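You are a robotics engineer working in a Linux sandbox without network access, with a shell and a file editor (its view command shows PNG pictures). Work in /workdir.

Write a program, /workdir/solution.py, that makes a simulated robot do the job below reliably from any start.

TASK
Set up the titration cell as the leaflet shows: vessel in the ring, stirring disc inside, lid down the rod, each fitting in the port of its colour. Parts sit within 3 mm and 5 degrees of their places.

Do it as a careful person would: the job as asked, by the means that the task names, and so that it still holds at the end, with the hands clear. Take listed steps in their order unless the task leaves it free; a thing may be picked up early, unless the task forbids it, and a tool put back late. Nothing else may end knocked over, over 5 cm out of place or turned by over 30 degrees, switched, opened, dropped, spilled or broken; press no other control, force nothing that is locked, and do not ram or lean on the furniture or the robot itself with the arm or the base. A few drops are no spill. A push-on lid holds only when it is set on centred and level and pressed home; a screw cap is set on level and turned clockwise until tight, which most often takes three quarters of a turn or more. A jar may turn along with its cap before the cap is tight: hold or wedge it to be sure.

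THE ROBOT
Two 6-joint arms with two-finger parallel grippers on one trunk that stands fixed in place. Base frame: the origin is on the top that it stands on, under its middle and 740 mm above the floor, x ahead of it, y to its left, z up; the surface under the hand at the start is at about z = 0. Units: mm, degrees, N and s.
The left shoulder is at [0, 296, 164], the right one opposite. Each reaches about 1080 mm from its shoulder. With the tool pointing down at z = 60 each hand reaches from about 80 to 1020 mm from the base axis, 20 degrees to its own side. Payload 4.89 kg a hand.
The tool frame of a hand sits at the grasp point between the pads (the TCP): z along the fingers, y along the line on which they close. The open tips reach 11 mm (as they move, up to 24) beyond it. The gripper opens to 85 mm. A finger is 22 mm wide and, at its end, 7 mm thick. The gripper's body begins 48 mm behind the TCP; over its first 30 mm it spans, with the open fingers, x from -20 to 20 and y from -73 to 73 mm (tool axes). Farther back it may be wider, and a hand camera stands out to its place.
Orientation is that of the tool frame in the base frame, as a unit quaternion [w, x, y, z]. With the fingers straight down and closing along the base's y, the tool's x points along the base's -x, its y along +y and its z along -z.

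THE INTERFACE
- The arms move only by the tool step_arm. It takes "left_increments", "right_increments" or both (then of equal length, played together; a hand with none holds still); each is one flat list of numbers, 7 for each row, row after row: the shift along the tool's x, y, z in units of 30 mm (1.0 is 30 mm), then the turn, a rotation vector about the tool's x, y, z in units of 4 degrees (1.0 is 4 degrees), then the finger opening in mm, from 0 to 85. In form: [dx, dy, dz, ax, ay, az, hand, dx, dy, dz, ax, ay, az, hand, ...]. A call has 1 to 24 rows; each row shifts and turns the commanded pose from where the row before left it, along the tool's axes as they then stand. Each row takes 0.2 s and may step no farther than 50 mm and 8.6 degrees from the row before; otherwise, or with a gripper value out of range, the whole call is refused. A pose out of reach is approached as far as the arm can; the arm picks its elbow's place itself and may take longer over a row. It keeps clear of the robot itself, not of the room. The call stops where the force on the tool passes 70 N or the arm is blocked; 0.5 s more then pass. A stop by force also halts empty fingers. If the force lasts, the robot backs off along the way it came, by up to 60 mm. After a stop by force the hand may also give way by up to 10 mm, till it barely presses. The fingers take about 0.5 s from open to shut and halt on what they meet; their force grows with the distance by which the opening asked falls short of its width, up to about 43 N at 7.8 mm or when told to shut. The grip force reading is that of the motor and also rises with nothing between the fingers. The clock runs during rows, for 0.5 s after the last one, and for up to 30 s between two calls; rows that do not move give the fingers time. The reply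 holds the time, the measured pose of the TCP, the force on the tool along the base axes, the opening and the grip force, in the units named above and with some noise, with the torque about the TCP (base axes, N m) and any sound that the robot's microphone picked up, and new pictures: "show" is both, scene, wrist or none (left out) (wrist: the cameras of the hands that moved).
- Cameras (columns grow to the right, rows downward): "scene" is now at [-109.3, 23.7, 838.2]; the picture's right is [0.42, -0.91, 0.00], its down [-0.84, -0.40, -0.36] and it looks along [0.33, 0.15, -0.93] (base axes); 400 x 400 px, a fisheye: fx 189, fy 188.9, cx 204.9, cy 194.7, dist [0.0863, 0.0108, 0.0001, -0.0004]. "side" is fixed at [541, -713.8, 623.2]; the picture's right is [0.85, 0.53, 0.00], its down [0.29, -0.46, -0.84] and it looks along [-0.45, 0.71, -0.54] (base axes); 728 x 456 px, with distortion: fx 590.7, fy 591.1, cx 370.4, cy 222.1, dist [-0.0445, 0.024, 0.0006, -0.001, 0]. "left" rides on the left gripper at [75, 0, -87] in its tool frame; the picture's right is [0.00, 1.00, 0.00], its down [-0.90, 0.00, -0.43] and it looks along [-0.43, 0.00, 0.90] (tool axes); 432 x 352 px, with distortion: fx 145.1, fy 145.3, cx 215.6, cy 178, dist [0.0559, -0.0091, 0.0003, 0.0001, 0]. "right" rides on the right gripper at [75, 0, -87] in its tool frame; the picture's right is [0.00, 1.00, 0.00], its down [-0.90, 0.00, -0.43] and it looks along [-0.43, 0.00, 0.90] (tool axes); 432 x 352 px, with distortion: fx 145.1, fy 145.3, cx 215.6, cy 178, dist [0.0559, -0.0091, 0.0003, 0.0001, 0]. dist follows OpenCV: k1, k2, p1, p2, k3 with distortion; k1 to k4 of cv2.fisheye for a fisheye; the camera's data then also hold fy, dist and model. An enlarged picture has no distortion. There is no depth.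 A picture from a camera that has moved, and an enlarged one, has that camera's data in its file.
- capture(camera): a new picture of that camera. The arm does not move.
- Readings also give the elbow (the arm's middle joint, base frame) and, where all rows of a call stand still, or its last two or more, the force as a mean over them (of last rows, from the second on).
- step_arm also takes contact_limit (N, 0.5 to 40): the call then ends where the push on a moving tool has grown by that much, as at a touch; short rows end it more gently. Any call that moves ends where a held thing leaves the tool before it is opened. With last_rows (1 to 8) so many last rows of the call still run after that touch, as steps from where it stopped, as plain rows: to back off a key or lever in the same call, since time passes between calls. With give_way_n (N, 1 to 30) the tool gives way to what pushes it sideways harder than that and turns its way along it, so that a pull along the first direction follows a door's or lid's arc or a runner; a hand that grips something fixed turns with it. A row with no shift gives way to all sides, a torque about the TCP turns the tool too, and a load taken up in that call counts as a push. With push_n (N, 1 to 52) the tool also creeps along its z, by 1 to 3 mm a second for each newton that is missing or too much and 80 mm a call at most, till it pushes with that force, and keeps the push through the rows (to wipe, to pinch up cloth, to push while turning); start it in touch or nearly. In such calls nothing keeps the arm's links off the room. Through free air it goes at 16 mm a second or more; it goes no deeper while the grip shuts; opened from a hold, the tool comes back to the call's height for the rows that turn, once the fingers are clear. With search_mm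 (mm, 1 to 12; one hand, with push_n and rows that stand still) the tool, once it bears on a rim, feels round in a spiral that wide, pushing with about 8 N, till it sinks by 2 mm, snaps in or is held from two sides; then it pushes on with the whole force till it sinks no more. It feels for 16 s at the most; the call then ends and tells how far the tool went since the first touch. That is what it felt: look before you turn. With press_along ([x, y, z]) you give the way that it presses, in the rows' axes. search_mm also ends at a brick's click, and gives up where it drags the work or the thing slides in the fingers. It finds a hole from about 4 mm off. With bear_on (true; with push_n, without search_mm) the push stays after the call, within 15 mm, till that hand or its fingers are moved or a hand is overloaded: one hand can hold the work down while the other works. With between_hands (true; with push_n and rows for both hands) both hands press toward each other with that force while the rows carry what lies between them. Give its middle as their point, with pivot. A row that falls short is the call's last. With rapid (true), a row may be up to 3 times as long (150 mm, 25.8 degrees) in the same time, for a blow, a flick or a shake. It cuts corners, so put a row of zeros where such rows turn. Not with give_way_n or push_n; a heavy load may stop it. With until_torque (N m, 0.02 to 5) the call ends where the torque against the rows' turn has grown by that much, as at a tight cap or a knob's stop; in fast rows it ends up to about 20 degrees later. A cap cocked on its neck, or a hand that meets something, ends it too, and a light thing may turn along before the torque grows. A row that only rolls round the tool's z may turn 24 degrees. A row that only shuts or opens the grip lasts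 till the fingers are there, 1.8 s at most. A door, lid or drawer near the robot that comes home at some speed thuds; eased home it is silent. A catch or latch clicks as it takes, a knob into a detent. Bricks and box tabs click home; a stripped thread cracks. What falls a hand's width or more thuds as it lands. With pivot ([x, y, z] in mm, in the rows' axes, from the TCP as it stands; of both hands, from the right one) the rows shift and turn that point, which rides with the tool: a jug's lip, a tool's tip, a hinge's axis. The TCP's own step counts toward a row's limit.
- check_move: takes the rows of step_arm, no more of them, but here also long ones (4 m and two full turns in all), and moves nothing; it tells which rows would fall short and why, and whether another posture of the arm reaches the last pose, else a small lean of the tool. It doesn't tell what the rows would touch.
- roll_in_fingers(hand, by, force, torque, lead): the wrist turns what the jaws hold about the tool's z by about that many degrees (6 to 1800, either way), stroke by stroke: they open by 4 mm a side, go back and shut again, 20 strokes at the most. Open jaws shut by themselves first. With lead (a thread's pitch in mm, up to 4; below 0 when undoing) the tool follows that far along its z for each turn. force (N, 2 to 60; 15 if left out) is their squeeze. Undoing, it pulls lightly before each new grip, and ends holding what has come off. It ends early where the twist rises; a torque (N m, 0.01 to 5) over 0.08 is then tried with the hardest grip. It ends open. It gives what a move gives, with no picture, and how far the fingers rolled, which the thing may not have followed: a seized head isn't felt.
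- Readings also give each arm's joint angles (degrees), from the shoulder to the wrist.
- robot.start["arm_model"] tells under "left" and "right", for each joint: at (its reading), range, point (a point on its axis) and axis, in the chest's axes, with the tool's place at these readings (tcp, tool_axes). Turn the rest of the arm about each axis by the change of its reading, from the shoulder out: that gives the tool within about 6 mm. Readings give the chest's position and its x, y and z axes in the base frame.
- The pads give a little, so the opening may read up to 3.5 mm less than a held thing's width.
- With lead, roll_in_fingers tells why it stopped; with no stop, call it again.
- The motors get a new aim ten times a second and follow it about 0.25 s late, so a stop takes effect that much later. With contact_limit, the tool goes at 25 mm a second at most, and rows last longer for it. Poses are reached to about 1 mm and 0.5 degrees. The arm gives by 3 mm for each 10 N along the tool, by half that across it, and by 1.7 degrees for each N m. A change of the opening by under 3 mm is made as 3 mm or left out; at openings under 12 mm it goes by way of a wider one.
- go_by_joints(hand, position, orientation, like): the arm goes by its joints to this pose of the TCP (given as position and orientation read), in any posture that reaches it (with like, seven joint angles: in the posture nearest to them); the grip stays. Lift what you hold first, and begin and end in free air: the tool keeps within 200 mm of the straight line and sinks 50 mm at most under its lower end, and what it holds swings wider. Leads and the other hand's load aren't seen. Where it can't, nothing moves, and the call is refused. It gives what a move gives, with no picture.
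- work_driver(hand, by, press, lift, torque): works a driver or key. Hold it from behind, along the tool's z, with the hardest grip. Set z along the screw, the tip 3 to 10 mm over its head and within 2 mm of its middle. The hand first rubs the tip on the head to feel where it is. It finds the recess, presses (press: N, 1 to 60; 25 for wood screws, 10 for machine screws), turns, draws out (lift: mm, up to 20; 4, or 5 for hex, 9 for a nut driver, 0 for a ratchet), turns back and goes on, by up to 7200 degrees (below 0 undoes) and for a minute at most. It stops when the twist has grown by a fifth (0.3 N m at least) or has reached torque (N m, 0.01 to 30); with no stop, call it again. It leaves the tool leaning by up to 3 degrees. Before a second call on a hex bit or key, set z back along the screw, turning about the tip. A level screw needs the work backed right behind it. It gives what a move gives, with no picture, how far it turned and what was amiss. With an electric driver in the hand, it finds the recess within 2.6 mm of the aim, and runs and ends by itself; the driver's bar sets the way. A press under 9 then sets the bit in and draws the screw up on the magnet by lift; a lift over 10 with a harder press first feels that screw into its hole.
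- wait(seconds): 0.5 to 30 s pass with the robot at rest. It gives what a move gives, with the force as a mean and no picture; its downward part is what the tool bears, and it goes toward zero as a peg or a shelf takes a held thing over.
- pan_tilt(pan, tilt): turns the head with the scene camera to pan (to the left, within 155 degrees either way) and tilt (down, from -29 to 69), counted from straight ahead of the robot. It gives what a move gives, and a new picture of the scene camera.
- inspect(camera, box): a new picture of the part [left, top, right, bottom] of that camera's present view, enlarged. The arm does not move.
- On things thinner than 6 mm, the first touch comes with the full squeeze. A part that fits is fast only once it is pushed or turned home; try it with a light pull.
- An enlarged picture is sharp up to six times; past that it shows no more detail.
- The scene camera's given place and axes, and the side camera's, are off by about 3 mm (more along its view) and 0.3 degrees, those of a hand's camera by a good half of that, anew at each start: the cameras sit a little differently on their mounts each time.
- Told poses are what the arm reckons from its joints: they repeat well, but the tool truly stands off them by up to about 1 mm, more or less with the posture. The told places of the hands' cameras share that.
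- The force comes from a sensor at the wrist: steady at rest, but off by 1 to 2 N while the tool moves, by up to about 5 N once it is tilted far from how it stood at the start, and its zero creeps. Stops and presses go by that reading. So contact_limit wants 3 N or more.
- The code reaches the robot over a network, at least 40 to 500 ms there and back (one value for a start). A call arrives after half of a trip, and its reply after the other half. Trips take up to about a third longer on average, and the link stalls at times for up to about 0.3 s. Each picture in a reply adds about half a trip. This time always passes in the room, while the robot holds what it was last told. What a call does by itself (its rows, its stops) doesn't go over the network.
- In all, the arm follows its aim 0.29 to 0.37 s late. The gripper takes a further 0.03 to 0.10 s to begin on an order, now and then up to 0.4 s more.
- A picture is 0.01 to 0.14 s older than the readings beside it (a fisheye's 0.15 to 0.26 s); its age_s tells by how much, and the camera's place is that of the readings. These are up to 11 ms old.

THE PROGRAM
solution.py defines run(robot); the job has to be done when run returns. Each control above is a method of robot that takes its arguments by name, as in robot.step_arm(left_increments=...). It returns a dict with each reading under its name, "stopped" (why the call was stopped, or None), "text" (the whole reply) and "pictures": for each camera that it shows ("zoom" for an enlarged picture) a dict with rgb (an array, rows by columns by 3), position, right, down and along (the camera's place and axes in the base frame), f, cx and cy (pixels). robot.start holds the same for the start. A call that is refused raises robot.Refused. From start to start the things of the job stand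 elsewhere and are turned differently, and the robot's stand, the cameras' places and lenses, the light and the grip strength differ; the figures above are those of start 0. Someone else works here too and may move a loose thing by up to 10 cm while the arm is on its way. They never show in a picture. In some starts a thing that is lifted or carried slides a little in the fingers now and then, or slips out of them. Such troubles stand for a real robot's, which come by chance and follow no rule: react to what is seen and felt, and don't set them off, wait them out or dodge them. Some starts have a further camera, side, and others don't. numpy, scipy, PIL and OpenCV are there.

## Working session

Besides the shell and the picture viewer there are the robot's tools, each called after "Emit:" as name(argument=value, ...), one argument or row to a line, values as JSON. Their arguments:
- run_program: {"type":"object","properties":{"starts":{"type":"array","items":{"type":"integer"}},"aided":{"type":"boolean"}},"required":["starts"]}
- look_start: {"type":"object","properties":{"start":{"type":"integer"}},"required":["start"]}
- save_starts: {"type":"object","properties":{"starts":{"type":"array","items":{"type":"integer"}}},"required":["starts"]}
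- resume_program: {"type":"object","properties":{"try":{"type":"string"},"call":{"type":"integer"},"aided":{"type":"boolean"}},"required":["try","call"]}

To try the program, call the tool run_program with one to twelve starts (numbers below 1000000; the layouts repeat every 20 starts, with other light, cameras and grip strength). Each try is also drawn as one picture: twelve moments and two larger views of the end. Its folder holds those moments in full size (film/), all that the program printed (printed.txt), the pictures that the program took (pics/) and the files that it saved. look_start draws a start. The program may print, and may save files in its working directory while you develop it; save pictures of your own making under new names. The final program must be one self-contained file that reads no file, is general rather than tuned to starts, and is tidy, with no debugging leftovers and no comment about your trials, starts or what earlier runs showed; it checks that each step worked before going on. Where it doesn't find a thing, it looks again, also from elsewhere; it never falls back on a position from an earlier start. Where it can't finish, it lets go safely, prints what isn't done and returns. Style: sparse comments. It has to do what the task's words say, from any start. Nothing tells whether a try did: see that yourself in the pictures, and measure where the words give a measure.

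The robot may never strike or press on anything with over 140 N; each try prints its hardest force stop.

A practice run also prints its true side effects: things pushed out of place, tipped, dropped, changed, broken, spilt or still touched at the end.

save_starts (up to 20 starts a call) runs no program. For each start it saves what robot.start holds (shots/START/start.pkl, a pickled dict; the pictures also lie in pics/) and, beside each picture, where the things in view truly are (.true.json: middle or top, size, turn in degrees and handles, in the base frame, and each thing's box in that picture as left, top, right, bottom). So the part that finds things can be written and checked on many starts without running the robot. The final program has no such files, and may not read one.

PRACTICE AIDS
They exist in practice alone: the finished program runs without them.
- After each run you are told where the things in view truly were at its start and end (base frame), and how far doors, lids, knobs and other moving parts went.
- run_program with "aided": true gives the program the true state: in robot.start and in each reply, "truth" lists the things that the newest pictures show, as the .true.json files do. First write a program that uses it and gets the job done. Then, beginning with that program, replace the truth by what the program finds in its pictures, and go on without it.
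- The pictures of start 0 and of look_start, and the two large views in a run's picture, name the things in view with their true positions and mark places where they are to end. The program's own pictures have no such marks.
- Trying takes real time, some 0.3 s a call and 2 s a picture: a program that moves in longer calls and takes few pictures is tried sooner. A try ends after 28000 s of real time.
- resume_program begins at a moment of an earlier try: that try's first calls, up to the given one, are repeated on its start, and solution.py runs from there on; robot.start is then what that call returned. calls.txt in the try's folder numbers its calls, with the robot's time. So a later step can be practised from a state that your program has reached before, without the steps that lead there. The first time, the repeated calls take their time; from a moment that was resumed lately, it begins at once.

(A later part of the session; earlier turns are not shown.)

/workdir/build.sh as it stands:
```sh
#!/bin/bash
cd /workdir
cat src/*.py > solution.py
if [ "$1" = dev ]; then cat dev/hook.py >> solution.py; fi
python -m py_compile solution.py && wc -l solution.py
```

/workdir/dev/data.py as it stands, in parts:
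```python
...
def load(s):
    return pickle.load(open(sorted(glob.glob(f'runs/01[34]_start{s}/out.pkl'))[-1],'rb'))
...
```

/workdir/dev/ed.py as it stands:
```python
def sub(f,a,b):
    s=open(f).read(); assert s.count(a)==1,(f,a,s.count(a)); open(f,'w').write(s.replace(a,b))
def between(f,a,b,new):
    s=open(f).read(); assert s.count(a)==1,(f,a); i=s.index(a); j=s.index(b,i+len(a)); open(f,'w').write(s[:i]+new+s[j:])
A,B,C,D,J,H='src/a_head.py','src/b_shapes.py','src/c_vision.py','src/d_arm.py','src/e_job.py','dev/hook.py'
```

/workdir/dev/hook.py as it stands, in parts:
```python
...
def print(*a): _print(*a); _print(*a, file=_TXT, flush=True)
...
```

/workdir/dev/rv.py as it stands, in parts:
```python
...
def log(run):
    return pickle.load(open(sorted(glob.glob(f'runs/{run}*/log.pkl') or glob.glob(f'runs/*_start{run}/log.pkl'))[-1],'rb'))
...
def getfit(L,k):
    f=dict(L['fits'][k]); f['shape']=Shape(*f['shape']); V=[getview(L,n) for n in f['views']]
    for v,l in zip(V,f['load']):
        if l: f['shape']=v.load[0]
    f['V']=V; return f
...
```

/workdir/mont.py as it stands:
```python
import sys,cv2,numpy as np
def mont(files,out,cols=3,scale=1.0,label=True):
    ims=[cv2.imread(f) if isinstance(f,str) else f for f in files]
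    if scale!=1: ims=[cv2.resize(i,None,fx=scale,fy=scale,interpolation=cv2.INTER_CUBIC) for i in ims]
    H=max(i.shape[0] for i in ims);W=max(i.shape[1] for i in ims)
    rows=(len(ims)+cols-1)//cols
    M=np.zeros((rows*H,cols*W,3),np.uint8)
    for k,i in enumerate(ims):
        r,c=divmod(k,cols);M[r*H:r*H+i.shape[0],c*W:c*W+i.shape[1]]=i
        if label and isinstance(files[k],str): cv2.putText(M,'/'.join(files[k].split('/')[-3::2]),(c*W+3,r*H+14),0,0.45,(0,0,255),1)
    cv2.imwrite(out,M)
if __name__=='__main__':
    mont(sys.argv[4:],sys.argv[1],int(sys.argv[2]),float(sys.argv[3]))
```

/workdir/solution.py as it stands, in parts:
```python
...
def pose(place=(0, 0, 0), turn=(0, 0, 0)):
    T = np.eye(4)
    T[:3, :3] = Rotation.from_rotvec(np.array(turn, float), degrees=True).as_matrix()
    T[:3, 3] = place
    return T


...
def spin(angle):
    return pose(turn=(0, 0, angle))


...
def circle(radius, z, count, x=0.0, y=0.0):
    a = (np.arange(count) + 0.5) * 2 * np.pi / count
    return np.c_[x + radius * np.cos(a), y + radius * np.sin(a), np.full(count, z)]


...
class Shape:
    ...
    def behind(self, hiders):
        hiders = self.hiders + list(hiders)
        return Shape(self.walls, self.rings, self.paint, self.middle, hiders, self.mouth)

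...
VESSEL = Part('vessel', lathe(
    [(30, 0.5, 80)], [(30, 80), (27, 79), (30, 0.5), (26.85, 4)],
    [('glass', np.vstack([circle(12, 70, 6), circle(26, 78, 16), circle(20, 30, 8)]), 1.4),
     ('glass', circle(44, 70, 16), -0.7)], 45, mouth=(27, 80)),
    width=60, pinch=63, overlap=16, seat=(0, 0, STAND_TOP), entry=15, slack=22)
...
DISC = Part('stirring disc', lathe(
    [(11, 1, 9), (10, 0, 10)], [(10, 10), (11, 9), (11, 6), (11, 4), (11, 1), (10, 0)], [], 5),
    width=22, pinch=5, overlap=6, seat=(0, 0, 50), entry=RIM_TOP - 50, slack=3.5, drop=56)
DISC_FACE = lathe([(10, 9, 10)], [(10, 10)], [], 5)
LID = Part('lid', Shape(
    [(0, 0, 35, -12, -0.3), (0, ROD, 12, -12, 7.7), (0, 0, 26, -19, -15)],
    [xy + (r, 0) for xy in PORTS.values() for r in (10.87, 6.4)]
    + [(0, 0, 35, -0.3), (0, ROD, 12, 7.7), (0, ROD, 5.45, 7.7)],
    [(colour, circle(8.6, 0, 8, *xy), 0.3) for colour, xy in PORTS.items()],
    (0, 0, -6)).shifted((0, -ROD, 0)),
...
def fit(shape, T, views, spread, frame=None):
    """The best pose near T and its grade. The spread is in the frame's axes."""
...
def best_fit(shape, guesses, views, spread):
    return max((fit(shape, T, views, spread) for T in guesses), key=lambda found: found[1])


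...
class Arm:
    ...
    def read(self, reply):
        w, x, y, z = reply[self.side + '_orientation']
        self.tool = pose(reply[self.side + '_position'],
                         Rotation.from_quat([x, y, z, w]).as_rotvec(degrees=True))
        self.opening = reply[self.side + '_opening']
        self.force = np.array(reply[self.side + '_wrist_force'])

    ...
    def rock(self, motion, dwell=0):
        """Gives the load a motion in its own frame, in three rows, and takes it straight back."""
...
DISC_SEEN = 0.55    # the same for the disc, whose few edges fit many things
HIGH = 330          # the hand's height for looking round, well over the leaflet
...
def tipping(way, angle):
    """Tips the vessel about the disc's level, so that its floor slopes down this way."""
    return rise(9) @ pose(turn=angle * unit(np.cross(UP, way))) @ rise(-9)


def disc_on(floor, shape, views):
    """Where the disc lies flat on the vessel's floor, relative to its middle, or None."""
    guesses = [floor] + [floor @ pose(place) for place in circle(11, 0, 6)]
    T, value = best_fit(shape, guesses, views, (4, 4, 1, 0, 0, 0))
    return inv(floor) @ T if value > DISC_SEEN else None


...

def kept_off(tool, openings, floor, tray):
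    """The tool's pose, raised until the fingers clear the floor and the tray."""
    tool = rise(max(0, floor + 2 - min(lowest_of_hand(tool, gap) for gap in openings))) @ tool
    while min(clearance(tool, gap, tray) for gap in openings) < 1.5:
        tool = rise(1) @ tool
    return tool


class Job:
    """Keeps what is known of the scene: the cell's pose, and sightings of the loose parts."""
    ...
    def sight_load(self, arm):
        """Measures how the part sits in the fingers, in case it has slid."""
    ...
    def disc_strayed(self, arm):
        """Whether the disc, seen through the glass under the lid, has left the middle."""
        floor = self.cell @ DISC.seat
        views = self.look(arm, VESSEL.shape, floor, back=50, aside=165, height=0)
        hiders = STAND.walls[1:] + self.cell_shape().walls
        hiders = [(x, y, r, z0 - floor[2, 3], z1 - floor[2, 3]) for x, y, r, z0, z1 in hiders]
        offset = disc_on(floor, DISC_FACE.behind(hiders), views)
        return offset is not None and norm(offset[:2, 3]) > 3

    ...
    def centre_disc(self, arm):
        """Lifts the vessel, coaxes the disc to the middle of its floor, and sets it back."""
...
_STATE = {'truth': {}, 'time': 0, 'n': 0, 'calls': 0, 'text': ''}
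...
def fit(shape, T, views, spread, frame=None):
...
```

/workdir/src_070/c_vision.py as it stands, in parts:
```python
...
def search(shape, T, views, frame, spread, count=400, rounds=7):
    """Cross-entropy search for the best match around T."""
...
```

Emit:
run_program(
  starts=[62,69,74,76],
  aided=true,
)

```text
start 62: the program ran to its end; ended at 677 s after 341 calls; force stops 0; side effects: none; picture: runs/072_start62/film.png
truly, at the start (base frame, mm): titration stand middle [343.0, -50.0, 80.0], turned 19.0 degrees; titration vessel middle [361.0, 283.0, 48.0], turned -113.0 degrees; stirring disc middle [280.0, 253.0, 13.0], turned 61.0 degrees; cell lid middle [293.0, 121.0, 22.0], turned -115.0 degrees; septum plug middle [308.0, -312.0, 76.0], turned -104.0 degrees; dosing tip middle [329.0, -231.0, 61.0], turned -104.0 degrees; platinum electrode middle [298.0, -353.0, 69.0], turned -104.0 degrees; drying tube middle [319.0, -272.0, 102.0], turned -104.0 degrees; lens wipe box middle [640.0, -560.0, 35.0], turned -97.0 degrees; titration cell leaflet middle [583.0, 35.0, 133.0], turned -89.0 degrees; cell parts holder middle [298.0, 203.0, 4.0], turned -100.0 degrees; fitting holder middle [310.0, -291.0, 37.0], turned -104.0 degrees
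truly, at the end (base frame, mm): titration stand middle [343.0, -50.0, 80.0], turned 19.0 degrees; titration vessel middle [348.0, -63.0, 86.0], turned -157.0 degrees; stirring disc middle [342.0, -48.0, 55.0], turned 38.0 degrees; cell lid middle [342.0, -43.0, 133.0], turned 20.0 degrees; septum plug middle [342.0, -79.0, 140.0], turned -114.0 degrees; dosing tip middle [365.0, -70.0, 125.0], turned -129.0 degrees; platinum electrode middle [333.0, -55.0, 133.0], turned -8.0 degrees; drying tube middle [357.0, -47.0, 166.0], turned -84.0 degrees
The cell is set up.
views 97 cpu 52

start 69: the program ran to its end; ended at 643 s after 358 calls; force stops 0; side effects: none; picture: runs/072_start69/film.png
truly, at the start (base frame, mm): titration stand middle [318.0, -26.0, 80.0], turned 105.0 degrees; titration vessel middle [224.0, 282.0, 48.0], turned 107.0 degrees; stirring disc middle [315.0, 264.0, 13.0], turned 12.0 degrees; cell lid middle [246.0, 150.0, 18.0], turned -105.0 degrees; septum plug middle [234.0, -249.0, 76.0], turned -90.0 degrees; dosing tip middle [235.0, -165.0, 61.0], turned -90.0 degrees; platinum electrode middle [234.0, -291.0, 69.0], turned -90.0 degrees; drying tube middle [234.0, -207.0, 102.0], turned -90.0 degrees; titration cell leaflet middle [532.0, 36.0, 133.0], turned -86.0 degrees; lens wipe box middle [590.0, -510.0, 35.0], turned -97.0 degrees
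truly, at the end (base frame, mm): titration stand middle [241.0, -20.0, 80.0], turned 102.0 degrees; titration vessel middle [255.0, -16.0, 86.0], turned 90.0 degrees; stirring disc middle [266.0, -29.0, 55.0], turned 4.0 degrees; cell lid middle [235.0, -21.0, 133.0], turned 103.0 degrees; septum plug middle [271.0, -25.0, 140.0], turned -108.0 degrees; dosing tip middle [265.0, -1.0, 125.0], turned -47.0 degrees; platinum electrode middle [247.0, -31.0, 133.0], turned -62.0 degrees; drying tube middle [241.0, -6.0, 166.0], turned -17.0 degrees; lens wipe box middle [590.0, -510.0, 35.0], turned -97.0 degrees
The cell is set up.
views 105 cpu 59

start 74: the program ran to its end; ended at 549 s after 365 calls; force stops 0; side effects: none; picture: runs/072_start74/film.png
truly, at the start (base frame, mm): titration stand middle [185.0, -19.0, 80.0], turned -172.0 degrees; titration vessel middle [268.0, 330.0, 48.0], turned 120.0 degrees; stirring disc middle [195.0, 288.0, 13.0], turned 50.0 degrees; cell lid middle [251.0, 161.0, 22.0], turned -106.0 degrees; septum plug middle [222.0, -263.0, 76.0], turned -101.0 degrees; dosing tip middle [238.0, -180.0, 61.0], turned -101.0 degrees; platinum electrode middle [213.0, -304.0, 69.0], turned -101.0 degrees; drying tube middle [230.0, -221.0, 102.0], turned -101.0 degrees; lens wipe box middle [540.0, -510.0, 35.0], turned -97.0 degrees; titration cell leaflet middle [456.0, 64.0, 133.0], turned -84.0 degrees; fitting holder middle [222.0, -241.0, 37.0], turned -101.0 degrees
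truly, at the end (base frame, mm): titration stand middle [185.0, -19.0, 80.0], turned -172.0 degrees; titration vessel middle [183.0, -5.0, 86.0], turned 53.0 degrees; stirring disc middle [172.0, 7.0, 55.0], turned 37.0 degrees; cell lid middle [185.0, -27.0, 133.0], turned -172.0 degrees; septum plug middle [193.0, 9.0, 140.0], turned -108.0 degrees; dosing tip middle [168.0, 5.0, 125.0], turned -138.0 degrees; platinum electrode middle [197.0, -16.0, 133.0], turned -4.0 degrees; drying tube middle [172.0, -19.0, 166.0], turned -108.0 degrees; lens wipe box middle [540.0, -510.0, 35.0], turned -97.0 degrees
stirring disc: the fingers did not close on it
The cell is set up.
views 104 cpu 62

start 76: the program ran to its end; ended at 605 s after 380 calls; force stops 0; side effects: none; picture: runs/072_start76/film.png
truly, at the start (base frame, mm): titration stand middle [239.0, -67.0, 80.0], turned -68.0 degrees; titration vessel middle [330.0, 220.0, 48.0], turned -34.0 degrees; stirring disc middle [235.0, 211.0, 13.0], turned -89.0 degrees; cell lid middle [315.0, 83.0, 22.0], turned -172.0 degrees; septum plug middle [287.0, -311.0, 76.0], turned -90.0 degrees; dosing tip middle [286.0, -227.0, 61.0], turned -90.0 degrees; platinum electrode middle [287.0, -353.0, 69.0], turned -90.0 degrees; drying tube middle [286.0, -269.0, 102.0], turned -90.0 degrees; titration cell leaflet middle [509.0, -129.0, 133.0], turned -94.0 degrees; fitting holder middle [282.0, -290.0, 37.0], turned -90.0 degrees; lens wipe box middle [590.0, -560.0, 35.0], turned -97.0 degrees
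truly, at the end (base frame, mm): titration stand middle [169.0, -31.0, 80.0], turned -65.0 degrees; titration vessel middle [157.0, -38.0, 86.0], turned -113.0 degrees; stirring disc middle [173.0, -39.0, 55.0], turned -57.0 degrees; cell lid middle [177.0, -29.0, 133.0], turned -65.0 degrees; septum plug middle [141.0, -32.0, 140.0], turned 27.0 degrees; dosing tip middle [151.0, -55.0, 125.0], turned -37.0 degrees; platinum electrode middle [163.0, -22.0, 133.0], turned -34.0 degrees; drying tube middle [174.0, -44.0, 166.0], turned 34.0 degrees; label tape roll middle [590.0, 440.0, 10.0], turned -90.0 degrees; titration cell leaflet middle [509.0, -129.0, 133.0], turned -94.0 degrees
stirring disc: it slipped out of the fingers
The cell is set up.
views 110 cpu 69
```

```bash
cd /workdir; grep -h disc_strayed runs/072_*/log.txt | cut -c1-220; python dev/rv.py $(for d in runs/072_*; do echo $(basename $d):$(grep disc_strayed $d/log.txt | sed -E 's/.* #([0-9]+) .*/\1/' | head -1); done)
```

```text
[229   463] disc_strayed False [-6.2 14.7 -1. ] g0.53/0.27 #186 cell [348.8 -63.1] truth [array([342., -47.,  56.]), array([348., -62.,  86.])] (0.3s)
[246   452] disc_strayed False [ 10.1 -11.9   0.4] g0.41/0.29 #209 cell [255.5 -16.5] truth [array([265., -29.,  56.]), array([256., -17.,  86.])] (0.3s)
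[253   390] disc_strayed False [-11.2  10.8   0.7] g0.50/0.32 #272 cell [182.1  -4.6] truth [array([172.,   7.,  55.]), array([183.,  -5.,  86.])] (0.3s)
[268   441] disc_strayed False [16.4 -0.5 -1.5] g0.36/0.29 #287 cell [157.2 -38. ] truth [array([173., -39.,  56.]), array([157., -38.,  86.])] (0.3s)
```

View /workdir/v/a.png

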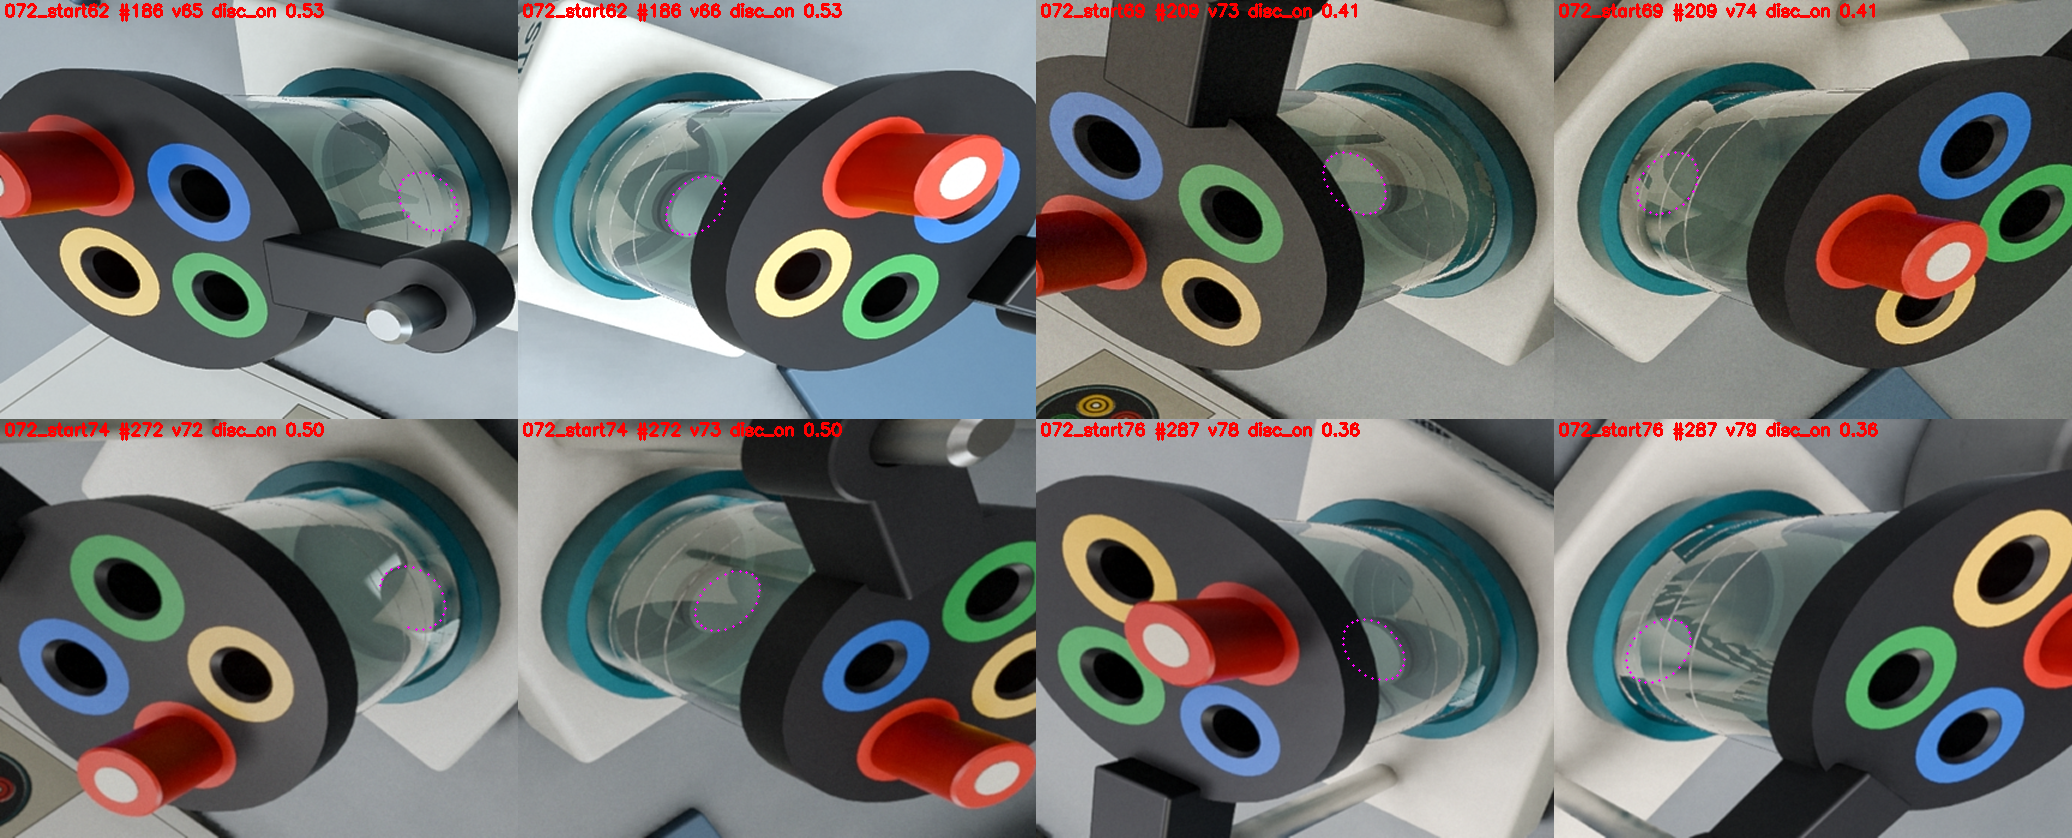

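```bash
cd /workdir && python - <<'E'
exec(open('dev/ed.py').read())
between(J,"def disc_on(floor, shape, views):","def kept_off",'''def disc_on(floor, shape, views, needed):
    """Where the disc lies flat on the vessel's floor, relative to its middle, or None."""
    guesses = [floor] + [floor @ pose(place) for place in circle(11, 0, 6)]
    T, value = best_fit(shape, guesses, views, (4, 4, 1, 0, 0, 0))
    return inv(floor) @ T if value > needed else None


def disc_in(vessel, views):
    vessel = fit(VESSEL.shaded, vessel, views, (0.6, 0.6, 0.6, 0, 0, 0))[0]
    return disc_on(vessel @ inv(VESSEL.seat) @ DISC.seat, DISC.shape, views, DISC_SEEN)


''')
sub(J,"disc_on(floor, DISC_FACE.behind(hiders), views)","disc_on(floor, DISC_FACE.behind(hiders), views, 0.2)")
E
cat > dev/stray.py <<'E'

# ---- dev: leaves the disc off-centre the first time, and takes more views
_settle, _coax, _look = Job.settle_disc, Job.coax_disc, Job.look
def _lazy(self, arm, offset):
    kind = KINDS[int(np.argmin([norm(_STATE['first'] - k[0]) for k in KINDS]))][1]
    if LID in self.holds or not kind: return _settle(self, arm, offset)
    if _STATE.get('strayed'):
        self.disc_centred = True; return self.seated.append(DISC)
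    _STATE['strayed'] = True
    def off(s, a):
        _coax(s, a); way = spin(self.cell[0, 3] * 1000)[:3, 0]; angle = 15
        for _ in range(20):
            a.rock(tipping(way, angle)); angle += 0.7
            o = disc_in(a.tool @ a.held, s.sight_load(a))
            if o is not None and norm(o[:2, 3]) > kind: return
    Job.coax_disc = off
    try: return self.centre_disc(arm)
    finally: Job.coax_disc = _coax
Job.settle_disc = _lazy
def _more(self, arm, shape, T, roll=0, back=0, aside=80, height=HIGH):
    if aside != 165: return _look(self, arm, shape, T, roll, back, aside, height)
    return [v for b, a in ((50, 165), (50, 225), (140, 140), (-30, 180)) for v in _look(self, arm, shape, T, roll, b, a, height)]
Job.look = _more
_run4 = run
def run(robot):
    t = robot.start['truth']; t = t['things'] if isinstance(t, dict) else t
    _STATE['first'] = np.array([x for x in t if 'titration stand' in x['name']][0]['centre'][:2], float); _STATE['t0'] = 400
    _run4(robot)
E
./build.sh dev; echo "KINDS=[((287,-49),0),((323,-80),5),((353,-49),0),((307,-170),8),((335,46),0),((318,-27),4),((225,-16),0),((185,-19),9),((342,77),0),((239,-67),0),((343,-113),6),((343,-50),0)]" >> solution.py; cat dev/stray.py >> solution.py; python -m py_compile solution.py
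```

```text
1643 solution.py
```

Emit:
run_program(
  starts=[40,41,43,47,48,49,51,54,55,56,57,42],
  aided=true,
)

```text
start 40: the program ran to its end; ended at 589 s after 370 calls; force stops 0; side effects: none; picture: runs/073_start40/film.png
truly, at the start (base frame, mm): titration stand middle [287.0, -49.0, 80.0], turned -96.0 degrees; titration vessel middle [302.0, 262.0, 48.0], turned -74.0 degrees; stirring disc middle [234.0, 328.0, 11.0], turned 167.0 degrees; cell lid middle [272.0, 139.0, 22.0], turned 152.0 degrees; septum plug middle [275.0, -266.0, 76.0], turned -76.0 degrees; dosing tip middle [254.0, -185.0, 61.0], turned -76.0 degrees; platinum electrode middle [285.0, -307.0, 69.0], turned -76.0 degrees; drying tube middle [264.0, -226.0, 102.0], turned -76.0 degrees; lens wipe box middle [590.0, -510.0, 35.0], turned -97.0 degrees; titration cell leaflet middle [546.0, 41.0, 133.0], turned -89.0 degrees
truly, at the end (base frame, mm): titration stand middle [287.0, -49.0, 80.0], turned -96.0 degrees; titration vessel middle [273.0, -48.0, 86.0], turned -125.0 degrees; stirring disc middle [272.0, -48.0, 55.0], turned -81.0 degrees; cell lid middle [294.0, -51.0, 133.0], turned -95.0 degrees; septum plug middle [262.0, -36.0, 140.0], turned 9.0 degrees; dosing tip middle [259.0, -61.0, 125.0], turned -66.0 degrees; platinum electrode middle [286.0, -38.0, 133.0], turned -66.0 degrees; drying tube middle [284.0, -63.0, 166.0], turned -7.0 degrees; lens wipe box middle [590.0, -510.0, 35.0], turned -97.0 degrees
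The cell is set up.
views 107 cpu 61

start 41: the program ran to its end; ended at 780 s after 516 calls; force stops 0; side effects: none; picture: runs/073_start41/film.png
truly, at the start (base frame, mm): titration stand middle [323.0, -80.0, 80.0], turned 44.0 degrees; titration vessel middle [375.0, 277.0, 46.0], turned 40.0 degrees; stirring disc middle [299.0, 222.0, 13.0], turned -88.0 degrees; cell lid middle [329.0, 117.0, 22.0], turned 52.0 degrees; septum plug middle [302.0, -312.0, 76.0], turned -88.0 degrees; dosing tip middle [298.0, -228.0, 61.0], turned -88.0 degrees; platinum electrode middle [304.0, -354.0, 69.0], turned -88.0 degrees; drying tube middle [300.0, -270.0, 102.0], turned -88.0 degrees; titration cell leaflet middle [550.0, -23.0, 133.0], turned -94.0 degrees; fitting holder middle [297.0, -291.0, 37.0], turned -88.0 degrees; lens wipe box middle [640.0, -560.0, 35.0], turned -97.0 degrees; cell parts holder middle [339.0, 163.0, 4.0], turned -88.0 degrees
truly, at the end (base frame, mm): titration stand middle [323.0, -80.0, 80.0], turned 44.0 degrees; titration vessel middle [333.0, -90.0, 86.0], turned -22.0 degrees; stirring disc middle [333.0, -90.0, 55.0], turned -121.0 degrees; cell lid middle [319.0, -75.0, 133.0], turned 44.0 degrees; septum plug middle [334.0, -108.0, 140.0], turned 2.0 degrees; dosing tip middle [352.0, -91.0, 125.0], turned -94.0 degrees; platinum electrode middle [316.0, -90.0, 133.0], turned -105.0 degrees; drying tube middle [334.0, -72.0, 166.0], turned -43.0 degrees
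dosing tip: it slipped out of the fingers
The cell is set up.
views 155 cpu 74

start 43: the program ran to its end; ended at 565 s after 331 calls; force stops 0; side effects: none; picture: runs/073_start43/film.png
truly, at the start (base frame, mm): titration stand middle [353.0, -49.0, 80.0], turned -113.0 degrees; titration vessel middle [376.0, 301.0, 46.0], turned -47.0 degrees; stirring disc middle [283.0, 251.0, 13.0], turned -92.0 degrees; cell lid middle [325.0, 118.0, 22.0], turned -80.0 degrees; septum plug middle [311.0, -348.0, 76.0], turned -115.0 degrees; dosing tip middle [347.0, -272.0, 61.0], turned -115.0 degrees; platinum electrode middle [293.0, -386.0, 69.0], turned -115.0 degrees; drying tube middle [329.0, -310.0, 102.0], turned -115.0 degrees; titration cell leaflet middle [590.0, -25.0, 133.0], turned -94.0 degrees; lens wipe box middle [640.0, -560.0, 35.0], turned -97.0 degrees; fitting holder middle [317.0, -327.0, 37.0], turned -115.0 degrees
truly, at the end (base frame, mm): titration stand middle [353.0, -49.0, 80.0], turned -113.0 degrees; titration vessel middle [341.0, -43.0, 86.0], turned -101.0 degrees; stirring disc middle [340.0, -43.0, 55.0], turned -111.0 degrees; cell lid middle [360.0, -52.0, 133.0], turned -113.0 degrees; septum plug middle [334.0, -27.0, 140.0], turned -125.0 degrees; dosing tip middle [324.0, -50.0, 125.0], turned -94.0 degrees; platinum electrode middle [357.0, -37.0, 133.0], turned -94.0 degrees; drying tube middle [347.0, -60.0, 166.0], turned -48.0 degrees
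The cell is set up.
views 99 cpu 49

start 47: the program ran to its end; ended at 891 s after 506 calls; force stops 0; side effects: none; picture: runs/073_start47/film.png
truly, at the start (base frame, mm): titration stand middle [307.0, -170.0, 80.0], turned 106.0 degrees; titration vessel middle [303.0, 218.0, 48.0], turned -102.0 degrees; stirring disc middle [239.0, 232.0, 13.0], turned -102.0 degrees; cell lid middle [294.0, 101.0, 22.0], turned 114.0 degrees; septum plug middle [307.0, -420.0, 76.0], turned -95.0 degrees; dosing tip middle [314.0, -336.0, 61.0], turned -95.0 degrees; platinum electrode middle [303.0, -461.0, 69.0], turned -95.0 degrees; drying tube middle [311.0, -378.0, 102.0], turned -95.0 degrees; titration cell leaflet middle [534.0, -131.0, 133.0], turned -85.0 degrees; fitting holder middle [305.0, -398.0, 37.0], turned -95.0 degrees; lens wipe box middle [590.0, -610.0, 35.0], turned -97.0 degrees
truly, at the end (base frame, mm): titration stand middle [344.0, -108.0, 80.0], turned 104.0 degrees; titration vessel middle [358.0, -105.0, 86.0], turned -134.0 degrees; stirring disc middle [359.0, -105.0, 55.0], turned 81.0 degrees; cell lid middle [337.0, -110.0, 133.0], turned 104.0 degrees; septum plug middle [374.0, -114.0, 140.0], turned 9.0 degrees; dosing tip middle [368.0, -90.0, 125.0], turned 84.0 degrees; platinum electrode middle [349.0, -120.0, 133.0], turned -21.0 degrees; drying tube middle [343.0, -96.0, 166.0], turned 23.0 degrees; label tape roll middle [590.0, 390.0, 10.0], turned -90.0 degrees
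The cell is set up.
views 154 cpu 75

start 48: the program ran to its end; ended at 540 s after 331 calls; force stops 0; side effects: none; picture: runs/073_start48/film.png
truly, at the start (base frame, mm): titration stand middle [335.0, 46.0, 80.0], turned -177.0 degrees; titration vessel middle [341.0, 409.0, 48.0], turned -105.0 degrees; stirring disc middle [277.0, 427.0, 13.0], turned -105.0 degrees; cell lid middle [337.0, 274.0, 22.0], turned 39.0 degrees; septum plug middle [317.0, -181.0, 76.0], turned -76.0 degrees; dosing tip middle [296.0, -99.0, 61.0], turned -76.0 degrees; platinum electrode middle [327.0, -221.0, 69.0], turned -76.0 degrees; drying tube middle [307.0, -140.0, 102.0], turned -76.0 degrees; titration cell leaflet middle [558.0, 166.0, 133.0], turned -97.0 degrees; fitting holder middle [308.0, -161.0, 37.0], turned -76.0 degrees; lens wipe box middle [640.0, -410.0, 35.0], turned -97.0 degrees; label tape roll middle [640.0, 590.0, 10.0], turned -90.0 degrees
truly, at the end (base frame, mm): titration stand middle [335.0, 46.0, 80.0], turned -177.0 degrees; titration vessel middle [335.0, 60.0, 86.0], turned -177.0 degrees; stirring disc middle [335.0, 60.0, 55.0], turned 173.0 degrees; cell lid middle [335.0, 39.0, 133.0], turned -177.0 degrees; septum plug middle [346.0, 73.0, 140.0], turned -104.0 degrees; dosing tip middle [321.0, 72.0, 125.0], turned -158.0 degrees; platinum electrode middle [347.0, 48.0, 133.0], turned -16.0 degrees; drying tube middle [322.0, 47.0, 166.0], turned -103.0 degrees; titration cell leaflet middle [569.0, 206.0, 133.0], turned -93.0 degrees; lens wipe box middle [640.0, -410.0, 35.0], turned -97.0 degrees
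The cell is set up.
views 99 cpu 54

start 49: the program ran to its end; ended at 886 s after 496 calls; force stops 0; side effects: none; picture: runs/073_start49/film.png
truly, at the start (base frame, mm): titration stand middle [318.0, -26.0, 80.0], turned 105.0 degrees; titration vessel middle [224.0, 282.0, 48.0], turned 107.0 degrees; stirring disc middle [315.0, 264.0, 13.0], turned 12.0 degrees; cell lid middle [246.0, 150.0, 18.0], turned -105.0 degrees; septum plug middle [234.0, -249.0, 76.0], turned -90.0 degrees; dosing tip middle [235.0, -165.0, 61.0], turned -90.0 degrees; platinum electrode middle [234.0, -291.0, 69.0], turned -90.0 degrees; drying tube middle [234.0, -207.0, 102.0], turned -90.0 degrees; titration cell leaflet middle [532.0, 36.0, 133.0], turned -86.0 degrees; lens wipe box middle [590.0, -510.0, 35.0], turned -97.0 degrees; fitting holder middle [230.0, -228.0, 37.0], turned -90.0 degrees
truly, at the end (base frame, mm): titration stand middle [318.0, -27.0, 80.0], turned 105.0 degrees; titration vessel middle [332.0, -23.0, 86.0], turned 77.0 degrees; stirring disc middle [333.0, -23.0, 55.0], turned 6.0 degrees; cell lid middle [311.0, -29.0, 133.0], turned 105.0 degrees; septum plug middle [348.0, -32.0, 140.0], turned -105.0 degrees; dosing tip middle [341.0, -7.0, 125.0], turned -45.0 degrees; platinum electrode middle [324.0, -38.0, 133.0], turned -61.0 degrees; drying tube middle [317.0, -14.0, 166.0], turned 0.0 degrees; lens wipe box middle [590.0, -510.0, 35.0], turned -97.0 degrees
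The cell is set up.
views 148 cpu 70

start 51: the program ran to its end; ended at 750 s after 386 calls; force stops 0; side effects: none; picture: runs/073_start51/film.png
truly, at the start (base frame, mm): titration stand middle [225.0, -16.0, 80.0], turned 146.0 degrees; titration vessel middle [264.0, 278.0, 48.0], turned 78.0 degrees; stirring disc middle [188.0, 327.0, 10.0], turned 23.0 degrees; cell lid middle [188.0, 151.0, 22.0], turned -66.0 degrees; septum plug middle [207.0, -311.0, 76.0], turned -93.0 degrees; dosing tip middle [212.0, -227.0, 61.0], turned -93.0 degrees; platinum electrode middle [205.0, -353.0, 69.0], turned -93.0 degrees; drying tube middle [210.0, -269.0, 102.0], turned -93.0 degrees; titration cell leaflet middle [455.0, 0.0, 133.0], turned -98.0 degrees; lens wipe box middle [540.0, -510.0, 35.0], turned -97.0 degrees; cell parts holder middle [209.0, 220.0, 4.0], turned -93.0 degrees
truly, at the end (base frame, mm): titration stand middle [168.0, -37.0, 80.0], turned 147.0 degrees; titration vessel middle [175.0, -25.0, 86.0], turned 0.0 degrees; stirring disc middle [176.0, -25.0, 55.0], turned 71.0 degrees; cell lid middle [164.0, -43.0, 133.0], turned 147.0 degrees; septum plug middle [192.0, -21.0, 140.0], turned -110.0 degrees; dosing tip middle [172.0, -7.0, 125.0], turned -6.0 degrees; platinum electrode middle [179.0, -42.0, 133.0], turned -22.0 degrees; drying tube middle [158.0, -28.0, 166.0], turned -126.0 degrees; lens wipe box middle [540.0, -510.0, 35.0], turned -97.0 degrees
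The cell is set up.
views 115 cpu 67

start 54: the program ran to its end; ended at 837 s after 553 calls; force stops 1, the hardest at 70 N; side effects: none; picture: runs/073_start54/film.png
truly, at the start (base frame, mm): titration stand middle [185.0, -19.0, 80.0], turned -172.0 degrees; titration vessel middle [268.0, 330.0, 48.0], turned 120.0 degrees; stirring disc middle [195.0, 288.0, 13.0], turned 50.0 degrees; cell lid middle [251.0, 161.0, 22.0], turned -106.0 degrees; septum plug middle [222.0, -263.0, 76.0], turned -101.0 degrees; dosing tip middle [238.0, -180.0, 61.0], turned -101.0 degrees; platinum electrode middle [213.0, -304.0, 69.0], turned -101.0 degrees; drying tube middle [230.0, -221.0, 102.0], turned -101.0 degrees; titration cell leaflet middle [456.0, 64.0, 133.0], turned -84.0 degrees; lens wipe box middle [540.0, -510.0, 35.0], turned -97.0 degrees
truly, at the end (base frame, mm): titration stand middle [185.0, -19.0, 80.0], turned -172.0 degrees; titration vessel middle [184.0, -5.0, 86.0], turned 52.0 degrees; stirring disc middle [183.0, -5.0, 55.0], turned 87.0 degrees; cell lid middle [186.0, -27.0, 133.0], turned -172.0 degrees; septum plug middle [194.0, 9.0, 140.0], turned -109.0 degrees; dosing tip middle [169.0, 6.0, 125.0], turned -139.0 degrees; platinum electrode middle [197.0, -17.0, 133.0], turned -4.0 degrees; drying tube middle [173.0, -20.0, 166.0], turned -108.0 degrees; lens wipe box middle [540.0, -510.0, 35.0], turned -97.0 degrees
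stirring disc: the fingers did not close on it
The cell is set up.
views 164 cpu 91

start 55: the program ran to its end; ended at 578 s after 395 calls; force stops 0; side effects: none; picture: runs/073_start55/film.png
truly, at the start (base frame, mm): titration stand middle [342.0, 77.0, 80.0], turned 66.0 degrees; titration vessel middle [344.0, 412.0, 48.0], turned -33.0 degrees; stirring disc middle [272.0, 406.0, 13.0], turned -100.0 degrees; cell lid middle [371.0, 309.0, 22.0], turned -97.0 degrees; septum plug middle [349.0, -149.0, 76.0], turned -56.0 degrees; dosing tip middle [302.0, -80.0, 61.0], turned -56.0 degrees; platinum electrode middle [372.0, -184.0, 69.0], turned -56.0 degrees; drying tube middle [326.0, -115.0, 102.0], turned -56.0 degrees; label tape roll middle [640.0, 590.0, 10.0], turned -90.0 degrees; titration cell leaflet middle [593.0, 28.0, 133.0], turned -87.0 degrees; fitting holder middle [334.0, -134.0, 37.0], turned -56.0 degrees; lens wipe box middle [640.0, -410.0, 35.0], turned -97.0 degrees
truly, at the end (base frame, mm): titration stand middle [342.0, 77.0, 80.0], turned 66.0 degrees; titration vessel middle [355.0, 72.0, 86.0], turned -96.0 degrees; stirring disc middle [356.0, 73.0, 55.0], turned -155.0 degrees; cell lid middle [336.0, 80.0, 133.0], turned 67.0 degrees; septum plug middle [363.0, 56.0, 140.0], turned 38.0 degrees; dosing tip middle [372.0, 79.0, 125.0], turned -79.0 degrees; platinum electrode middle [340.0, 66.0, 133.0], turned -83.0 degrees; drying tube middle [349.0, 88.0, 166.0], turned -19.0 degrees; lens wipe box middle [640.0, -410.0, 35.0], turned -97.0 degrees
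lid: it slipped out of the fingers
The cell is set up.
views 118 cpu 63

start 56: the program ran to its end; ended at 571 s after 389 calls; force stops 0; side effects: none; picture: runs/073_start56/film.png
truly, at the start (base frame, mm): titration stand middle [239.0, -67.0, 80.0], turned -68.0 degrees; titration vessel middle [330.0, 220.0, 48.0], turned -34.0 degrees; stirring disc middle [235.0, 211.0, 13.0], turned -89.0 degrees; cell lid middle [315.0, 83.0, 22.0], turned -172.0 degrees; septum plug middle [287.0, -311.0, 76.0], turned -90.0 degrees; dosing tip middle [286.0, -227.0, 61.0], turned -90.0 degrees; platinum electrode middle [287.0, -353.0, 69.0], turned -90.0 degrees; drying tube middle [286.0, -269.0, 102.0], turned -90.0 degrees; lens wipe box middle [590.0, -560.0, 35.0], turned -97.0 degrees; titration cell leaflet middle [509.0, -129.0, 133.0], turned -94.0 degrees; fitting holder middle [282.0, -290.0, 37.0], turned -90.0 degrees
truly, at the end (base frame, mm): titration stand middle [239.0, -67.0, 80.0], turned -68.0 degrees; titration vessel middle [226.0, -73.0, 86.0], turned -57.0 degrees; stirring disc middle [226.0, -73.0, 55.0], turned -112.0 degrees; cell lid middle [246.0, -65.0, 133.0], turned -69.0 degrees; septum plug middle [210.0, -65.0, 140.0], turned 24.0 degrees; dosing tip middle [219.0, -89.0, 125.0], turned -13.0 degrees; platinum electrode middle [233.0, -56.0, 133.0], turned -33.0 degrees; drying tube middle [242.0, -80.0, 166.0], turned 22.0 degrees; label tape roll middle [590.0, 440.0, 10.0], turned -90.0 degrees
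platinum electrode: it slipped out of the fingers
The cell is set up.
views 116 cpu 63

start 57: the program ran to its end; ended at 920 s after 486 calls; force stops 0; side effects: none; picture: runs/073_start57/film.png
truly, at the start (base frame, mm): titration stand middle [343.0, -113.0, 80.0], turned 70.0 degrees; titration vessel middle [346.0, 266.0, 48.0], turned 56.0 degrees; stirring disc middle [288.0, 183.0, 13.0], turned 112.0 degrees; cell lid middle [314.0, 80.0, 19.0], turned -155.0 degrees; septum plug middle [294.0, -369.0, 76.0], turned -84.0 degrees; dosing tip middle [285.0, -285.0, 61.0], turned -84.0 degrees; platinum electrode middle [299.0, -410.0, 69.0], turned -84.0 degrees; drying tube middle [289.0, -327.0, 102.0], turned -84.0 degrees; titration cell leaflet middle [569.0, -120.0, 133.0], turned -83.0 degrees; cell parts holder middle [299.0, 194.0, 4.0], turned -80.0 degrees
truly, at the end (base frame, mm): titration stand middle [343.0, -114.0, 80.0], turned 70.0 degrees; titration vessel middle [356.0, -118.0, 86.0], turned 8.0 degrees; stirring disc middle [356.0, -117.0, 55.0], turned 86.0 degrees; cell lid middle [337.0, -111.0, 133.0], turned 70.0 degrees; septum plug middle [365.0, -134.0, 140.0], turned 3.0 degrees; dosing tip middle [373.0, -110.0, 125.0], turned 48.0 degrees; platinum electrode middle [341.0, -125.0, 133.0], turned -58.0 degrees; drying tube middle [350.0, -102.0, 166.0], turned 2.0 degrees
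The cell is set up.
views 143 cpu 69

start 42: the program ran to its end; ended at 480 s after 331 calls; force stops 0; side effects: none; picture: runs/073_start42/film.png
truly, at the start (base frame, mm): titration stand middle [343.0, -50.0, 80.0], turned 19.0 degrees; titration vessel middle [361.0, 283.0, 48.0], turned -113.0 degrees; stirring disc middle [280.0, 253.0, 13.0], turned 61.0 degrees; cell lid middle [293.0, 121.0, 22.0], turned -115.0 degrees; septum plug middle [308.0, -312.0, 76.0], turned -104.0 degrees; dosing tip middle [329.0, -231.0, 61.0], turned -104.0 degrees; platinum electrode middle [298.0, -353.0, 69.0], turned -104.0 degrees; drying tube middle [319.0, -272.0, 102.0], turned -104.0 degrees; titration cell leaflet middle [583.0, 35.0, 133.0], turned -89.0 degrees; lens wipe box middle [640.0, -560.0, 35.0], turned -97.0 degrees; fitting holder middle [310.0, -291.0, 37.0], turned -104.0 degrees; cell parts holder middle [298.0, 203.0, 4.0], turned -100.0 degrees
truly, at the end (base frame, mm): titration stand middle [343.0, -50.0, 80.0], turned 19.0 degrees; titration vessel middle [348.0, -63.0, 86.0], turned -154.0 degrees; stirring disc middle [348.0, -63.0, 55.0], turned 34.0 degrees; cell lid middle [342.0, -43.0, 133.0], turned 20.0 degrees; septum plug middle [342.0, -79.0, 140.0], turned -135.0 degrees; dosing tip middle [365.0, -71.0, 125.0], turned -128.0 degrees; platinum electrode middle [333.0, -56.0, 133.0], turned 20.0 degrees; drying tube middle [357.0, -47.0, 166.0], turned -84.0 degrees
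The cell is set up.
views 99 cpu 53
```

```bash
cd /workdir; grep -H disc_strayed runs/073_*/log.txt | sed -E 's/runs.073_start//; s/.log.txt//; s/array//g' | cut -c1-170; grep -n " play " runs/073_start54/log.txt | grep -v TOUCH | cut -c1-200
```

```text
40:[255   419] disc_strayed False [-0.9 -1.3  0.1] g0.39/0.00 #274 cell [273.1 -47.9] truth [([272., -48.,  55.]), ([272., -48.,  86.])] (1.2s)
41:[263   402] disc_strayed True [ 5.5 -4.   0.5] g0.57/0.16 #332 cell [333.2 -90.9] truth [([338., -93.,  55.]), ([333., -90.,  86.])] (1.1s)
41:[385   588] disc_strayed False [-0.2  0.9  0.1] g0.65/0.00 #416 cell [333.2 -90.9] truth [([332., -90.,  56.]), ([332., -90.,  86.])] (1.1s)
42:[219   325] disc_strayed False [0.6 2.5 0.5] g0.46/0.00 #181 cell [348.2 -64.4] truth [([347., -63.,  55.]), ([348., -63.,  86.])] (1.1s)
43:[220   381] disc_strayed False [ 0.9 -1.8  0.3] g0.55/0.00 #180 cell [340.4 -43.3] truth [([340., -44.,  55.]), ([341., -44.,  86.])] (1.2s)
47:[263   468] disc_strayed True [ 10.2 -13.   -0.7] g0.48/0.17 #253 cell [ 358.  -103.4] truth [([ 367., -117.,   56.]), ([ 358., -104.,   86.])] (1.1s)
47:[393   699] disc_strayed False [0.7 0.4 0.2] g0.55/0.00 #381 cell [ 358.8 -104.5] truth [([ 359., -104.,   56.]), ([ 358., -104.,   86.])] (1.1s)
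48:[219   364] disc_strayed False [0.8 0.1 0.2] g0.69/0.00 #184 cell [333.9  60.1] truth [([336.,  59.,  55.]), ([335.,  60.,  86.])] (1.1s)
49:[250   445] disc_strayed True [-14.7  -6.2   0.3] g0.44/0.20 #251 cell [332.3 -23. ] truth [([317., -29.,  55.]), ([332., -23.,  86.])] (1.1s)
49:[383   691] disc_strayed False [ 1.1 -0.   0.4] g0.35/0.00 #391 cell [331.6 -23.6] truth [([333., -23.,  55.]), ([332., -23.,  86.])] (1.1s)
51:[274   545] disc_strayed False [-0.   0.2  0.1] g0.68/0.00 #291 cell [175.6 -25.3] truth [([176., -25.,  55.]), ([175., -26.,  86.])] (1.1s)
54:[310   481] disc_strayed True [14.  -7.   0.2] g0.58/0.22 #433 cell [184.2  -4.4] truth [([198., -11.,  55.]), ([184.,  -4.,  86.])] (1.2s)
54:[440   676] disc_strayed False [-0.5  0.8  0.3] g0.38/0.24 #563 cell [183.8  -5.4] truth [([182.,  -5.,  56.]), ([184.,  -5.,  86.])] (1.1s)
55:[283   421] disc_strayed False [0.1 1.3 0.2] g0.68/0.00 #246 cell [355.3  71.8] truth [([356.,  72.,  56.]), ([355.,  72.,  86.])] (1.1s)
56:[258   388] disc_strayed False [ 0.6  0.1 -0. ] g0.75/0.00 #282 cell [225.8 -72.4] truth [([226., -73.,  56.]), ([226., -73.,  86.])] (1.1s)
57:[245   464] disc_strayed True [-6.4 15.7  0.8] g0.45/0.20 #214 cell [ 356.1 -118.8] truth [([ 350., -104.,   56.]), ([ 356., -119.,   86.])] (1.2s)
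57:[374   716] disc_strayed False [ 0.1  2.  -0.5] g0.44/0.00 #332 cell [ 357.  -118.5] truth [([ 356., -117.,   56.]), ([ 356., -118.,   86.])] (1.2s)
34:[ 77   129] play stopped in row 2 (left hand): the force on the tool passed its limit a {} at [196.2 288.5  39.7] F [-0.8, 0.1, 0.6] (0.0s)
162:[285   447] play stopped in row 7 (right hand): the force on the tool changed by as muc {'contact_limit': 5} at [194.4   9.1 179.9] F [-0.6, -0.5, 1.0] (0.0s)
262:[471   725] play stopped in row 4 (right hand): the force on the tool changed by as muc {'contact_limit': 4} at [168.6   5.2 174.1] F [0.0, -0.7, 0.1] (0.0s)
286:[508   777] play stopped in row 5 (right hand): the force on the tool changed by as muc {'contact_limit': 4} at [197.  -14.6 186.5] F [-0.7, -0.1, 0.5] (0.0s)
308:[544   824] play stopped in row 4 (right hand): the force on the tool changed by as muc {'contact_limit': 4} at [173.  -19.7 208.1] F [-0.2, -0.3, -0.1] (0.0s)
```

```bash
cd /workdir && cat > dev/t32.py <<'E'
exec(open('dev/rv.py').read().split("if __name__")[0])
import re
from multiprocessing import Pool
cases=[]
for d in sorted(glob.glob('runs/073_*')):
    for l in open(d+'/log.txt'):
        if 'disc_strayed' in l: cases.append((d,int(re.search(r'#(\d+)',l)[1])))
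SUB={'A':[0,1],'B':[2,3],'C':[4,5],'D':[6,7],'AB':[0,1,2,3],'BC':[2,3,4,5],'CD':[4,5,6,7],'BD':[2,3,6,7],'all':range(8)}
def one(c):
    L=pickle.load(open(c[0]+'/log.pkl','rb')); f=getfit(L,c[1])
    j=c[1]
    while L['fits'][j-1]['who']=='disc_on': j-=1
    floor=L['fits'][j]['T0']; out={}
    for name,idx in SUB.items():
        V=[f['V'][i] for i in idx]
        F=sorted([fit(f['shape'],T,V,(4,4,1,0,0,0)) for T in [floor]+[floor@pose(p) for p in circle(11,0,6)]],key=lambda x:-x[1])
        good=[x for x in F if norm(x[0][:2,3]-f['T'][:2,3])<2]; bad=[x for x in F if norm(x[0][:2,3]-f['T'][:2,3])>=2]
        out[name]=(good[0][1] if good else 0, bad[0][1] if bad else 0, norm(good[0][0][:2,3]-f['T'][:2,3]) if good else 9)
    return out
with Pool(2) as p: R=p.map(one,cases)
for name in SUB:
    A=np.array([r[name] for r in R]); print(name,'true min %.2f med %.2f | false max %.2f | margin min %.2f | err max %.1f'%(A[:,0].min(),np.median(A[:,0]),A[:,1].max(),(A[:,0]-A[:,1]).min(),A[:,2].max()))
E
python dev/t32.py
```

```text
A true min 0.38 med 0.57 | false max 0.35 | margin min 0.03 | err max 1.5
B true min 0.37 med 0.58 | false max 0.49 | margin min -0.06 | err max 1.9
C true min 0.34 med 0.49 | false max 0.43 | margin min -0.08 | err max 1.9
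D true min 0.46 med 0.59 | false max 0.51 | margin min -0.06 | err max 1.1
AB true min 0.37 med 0.55 | false max 0.29 | margin min 0.08 | err max 1.4
BC true min 0.33 med 0.51 | false max 0.29 | margin min 0.06 | err max 1.9
CD true min 0.38 med 0.52 | false max 0.26 | margin min 0.18 | err max 1.2
BD true min 0.40 med 0.59 | false max 0.44 | margin min -0.02 | err max 1.1
all true min 0.35 med 0.55 | false max 0.24 | margin min 0.14 | err max 0.0
```

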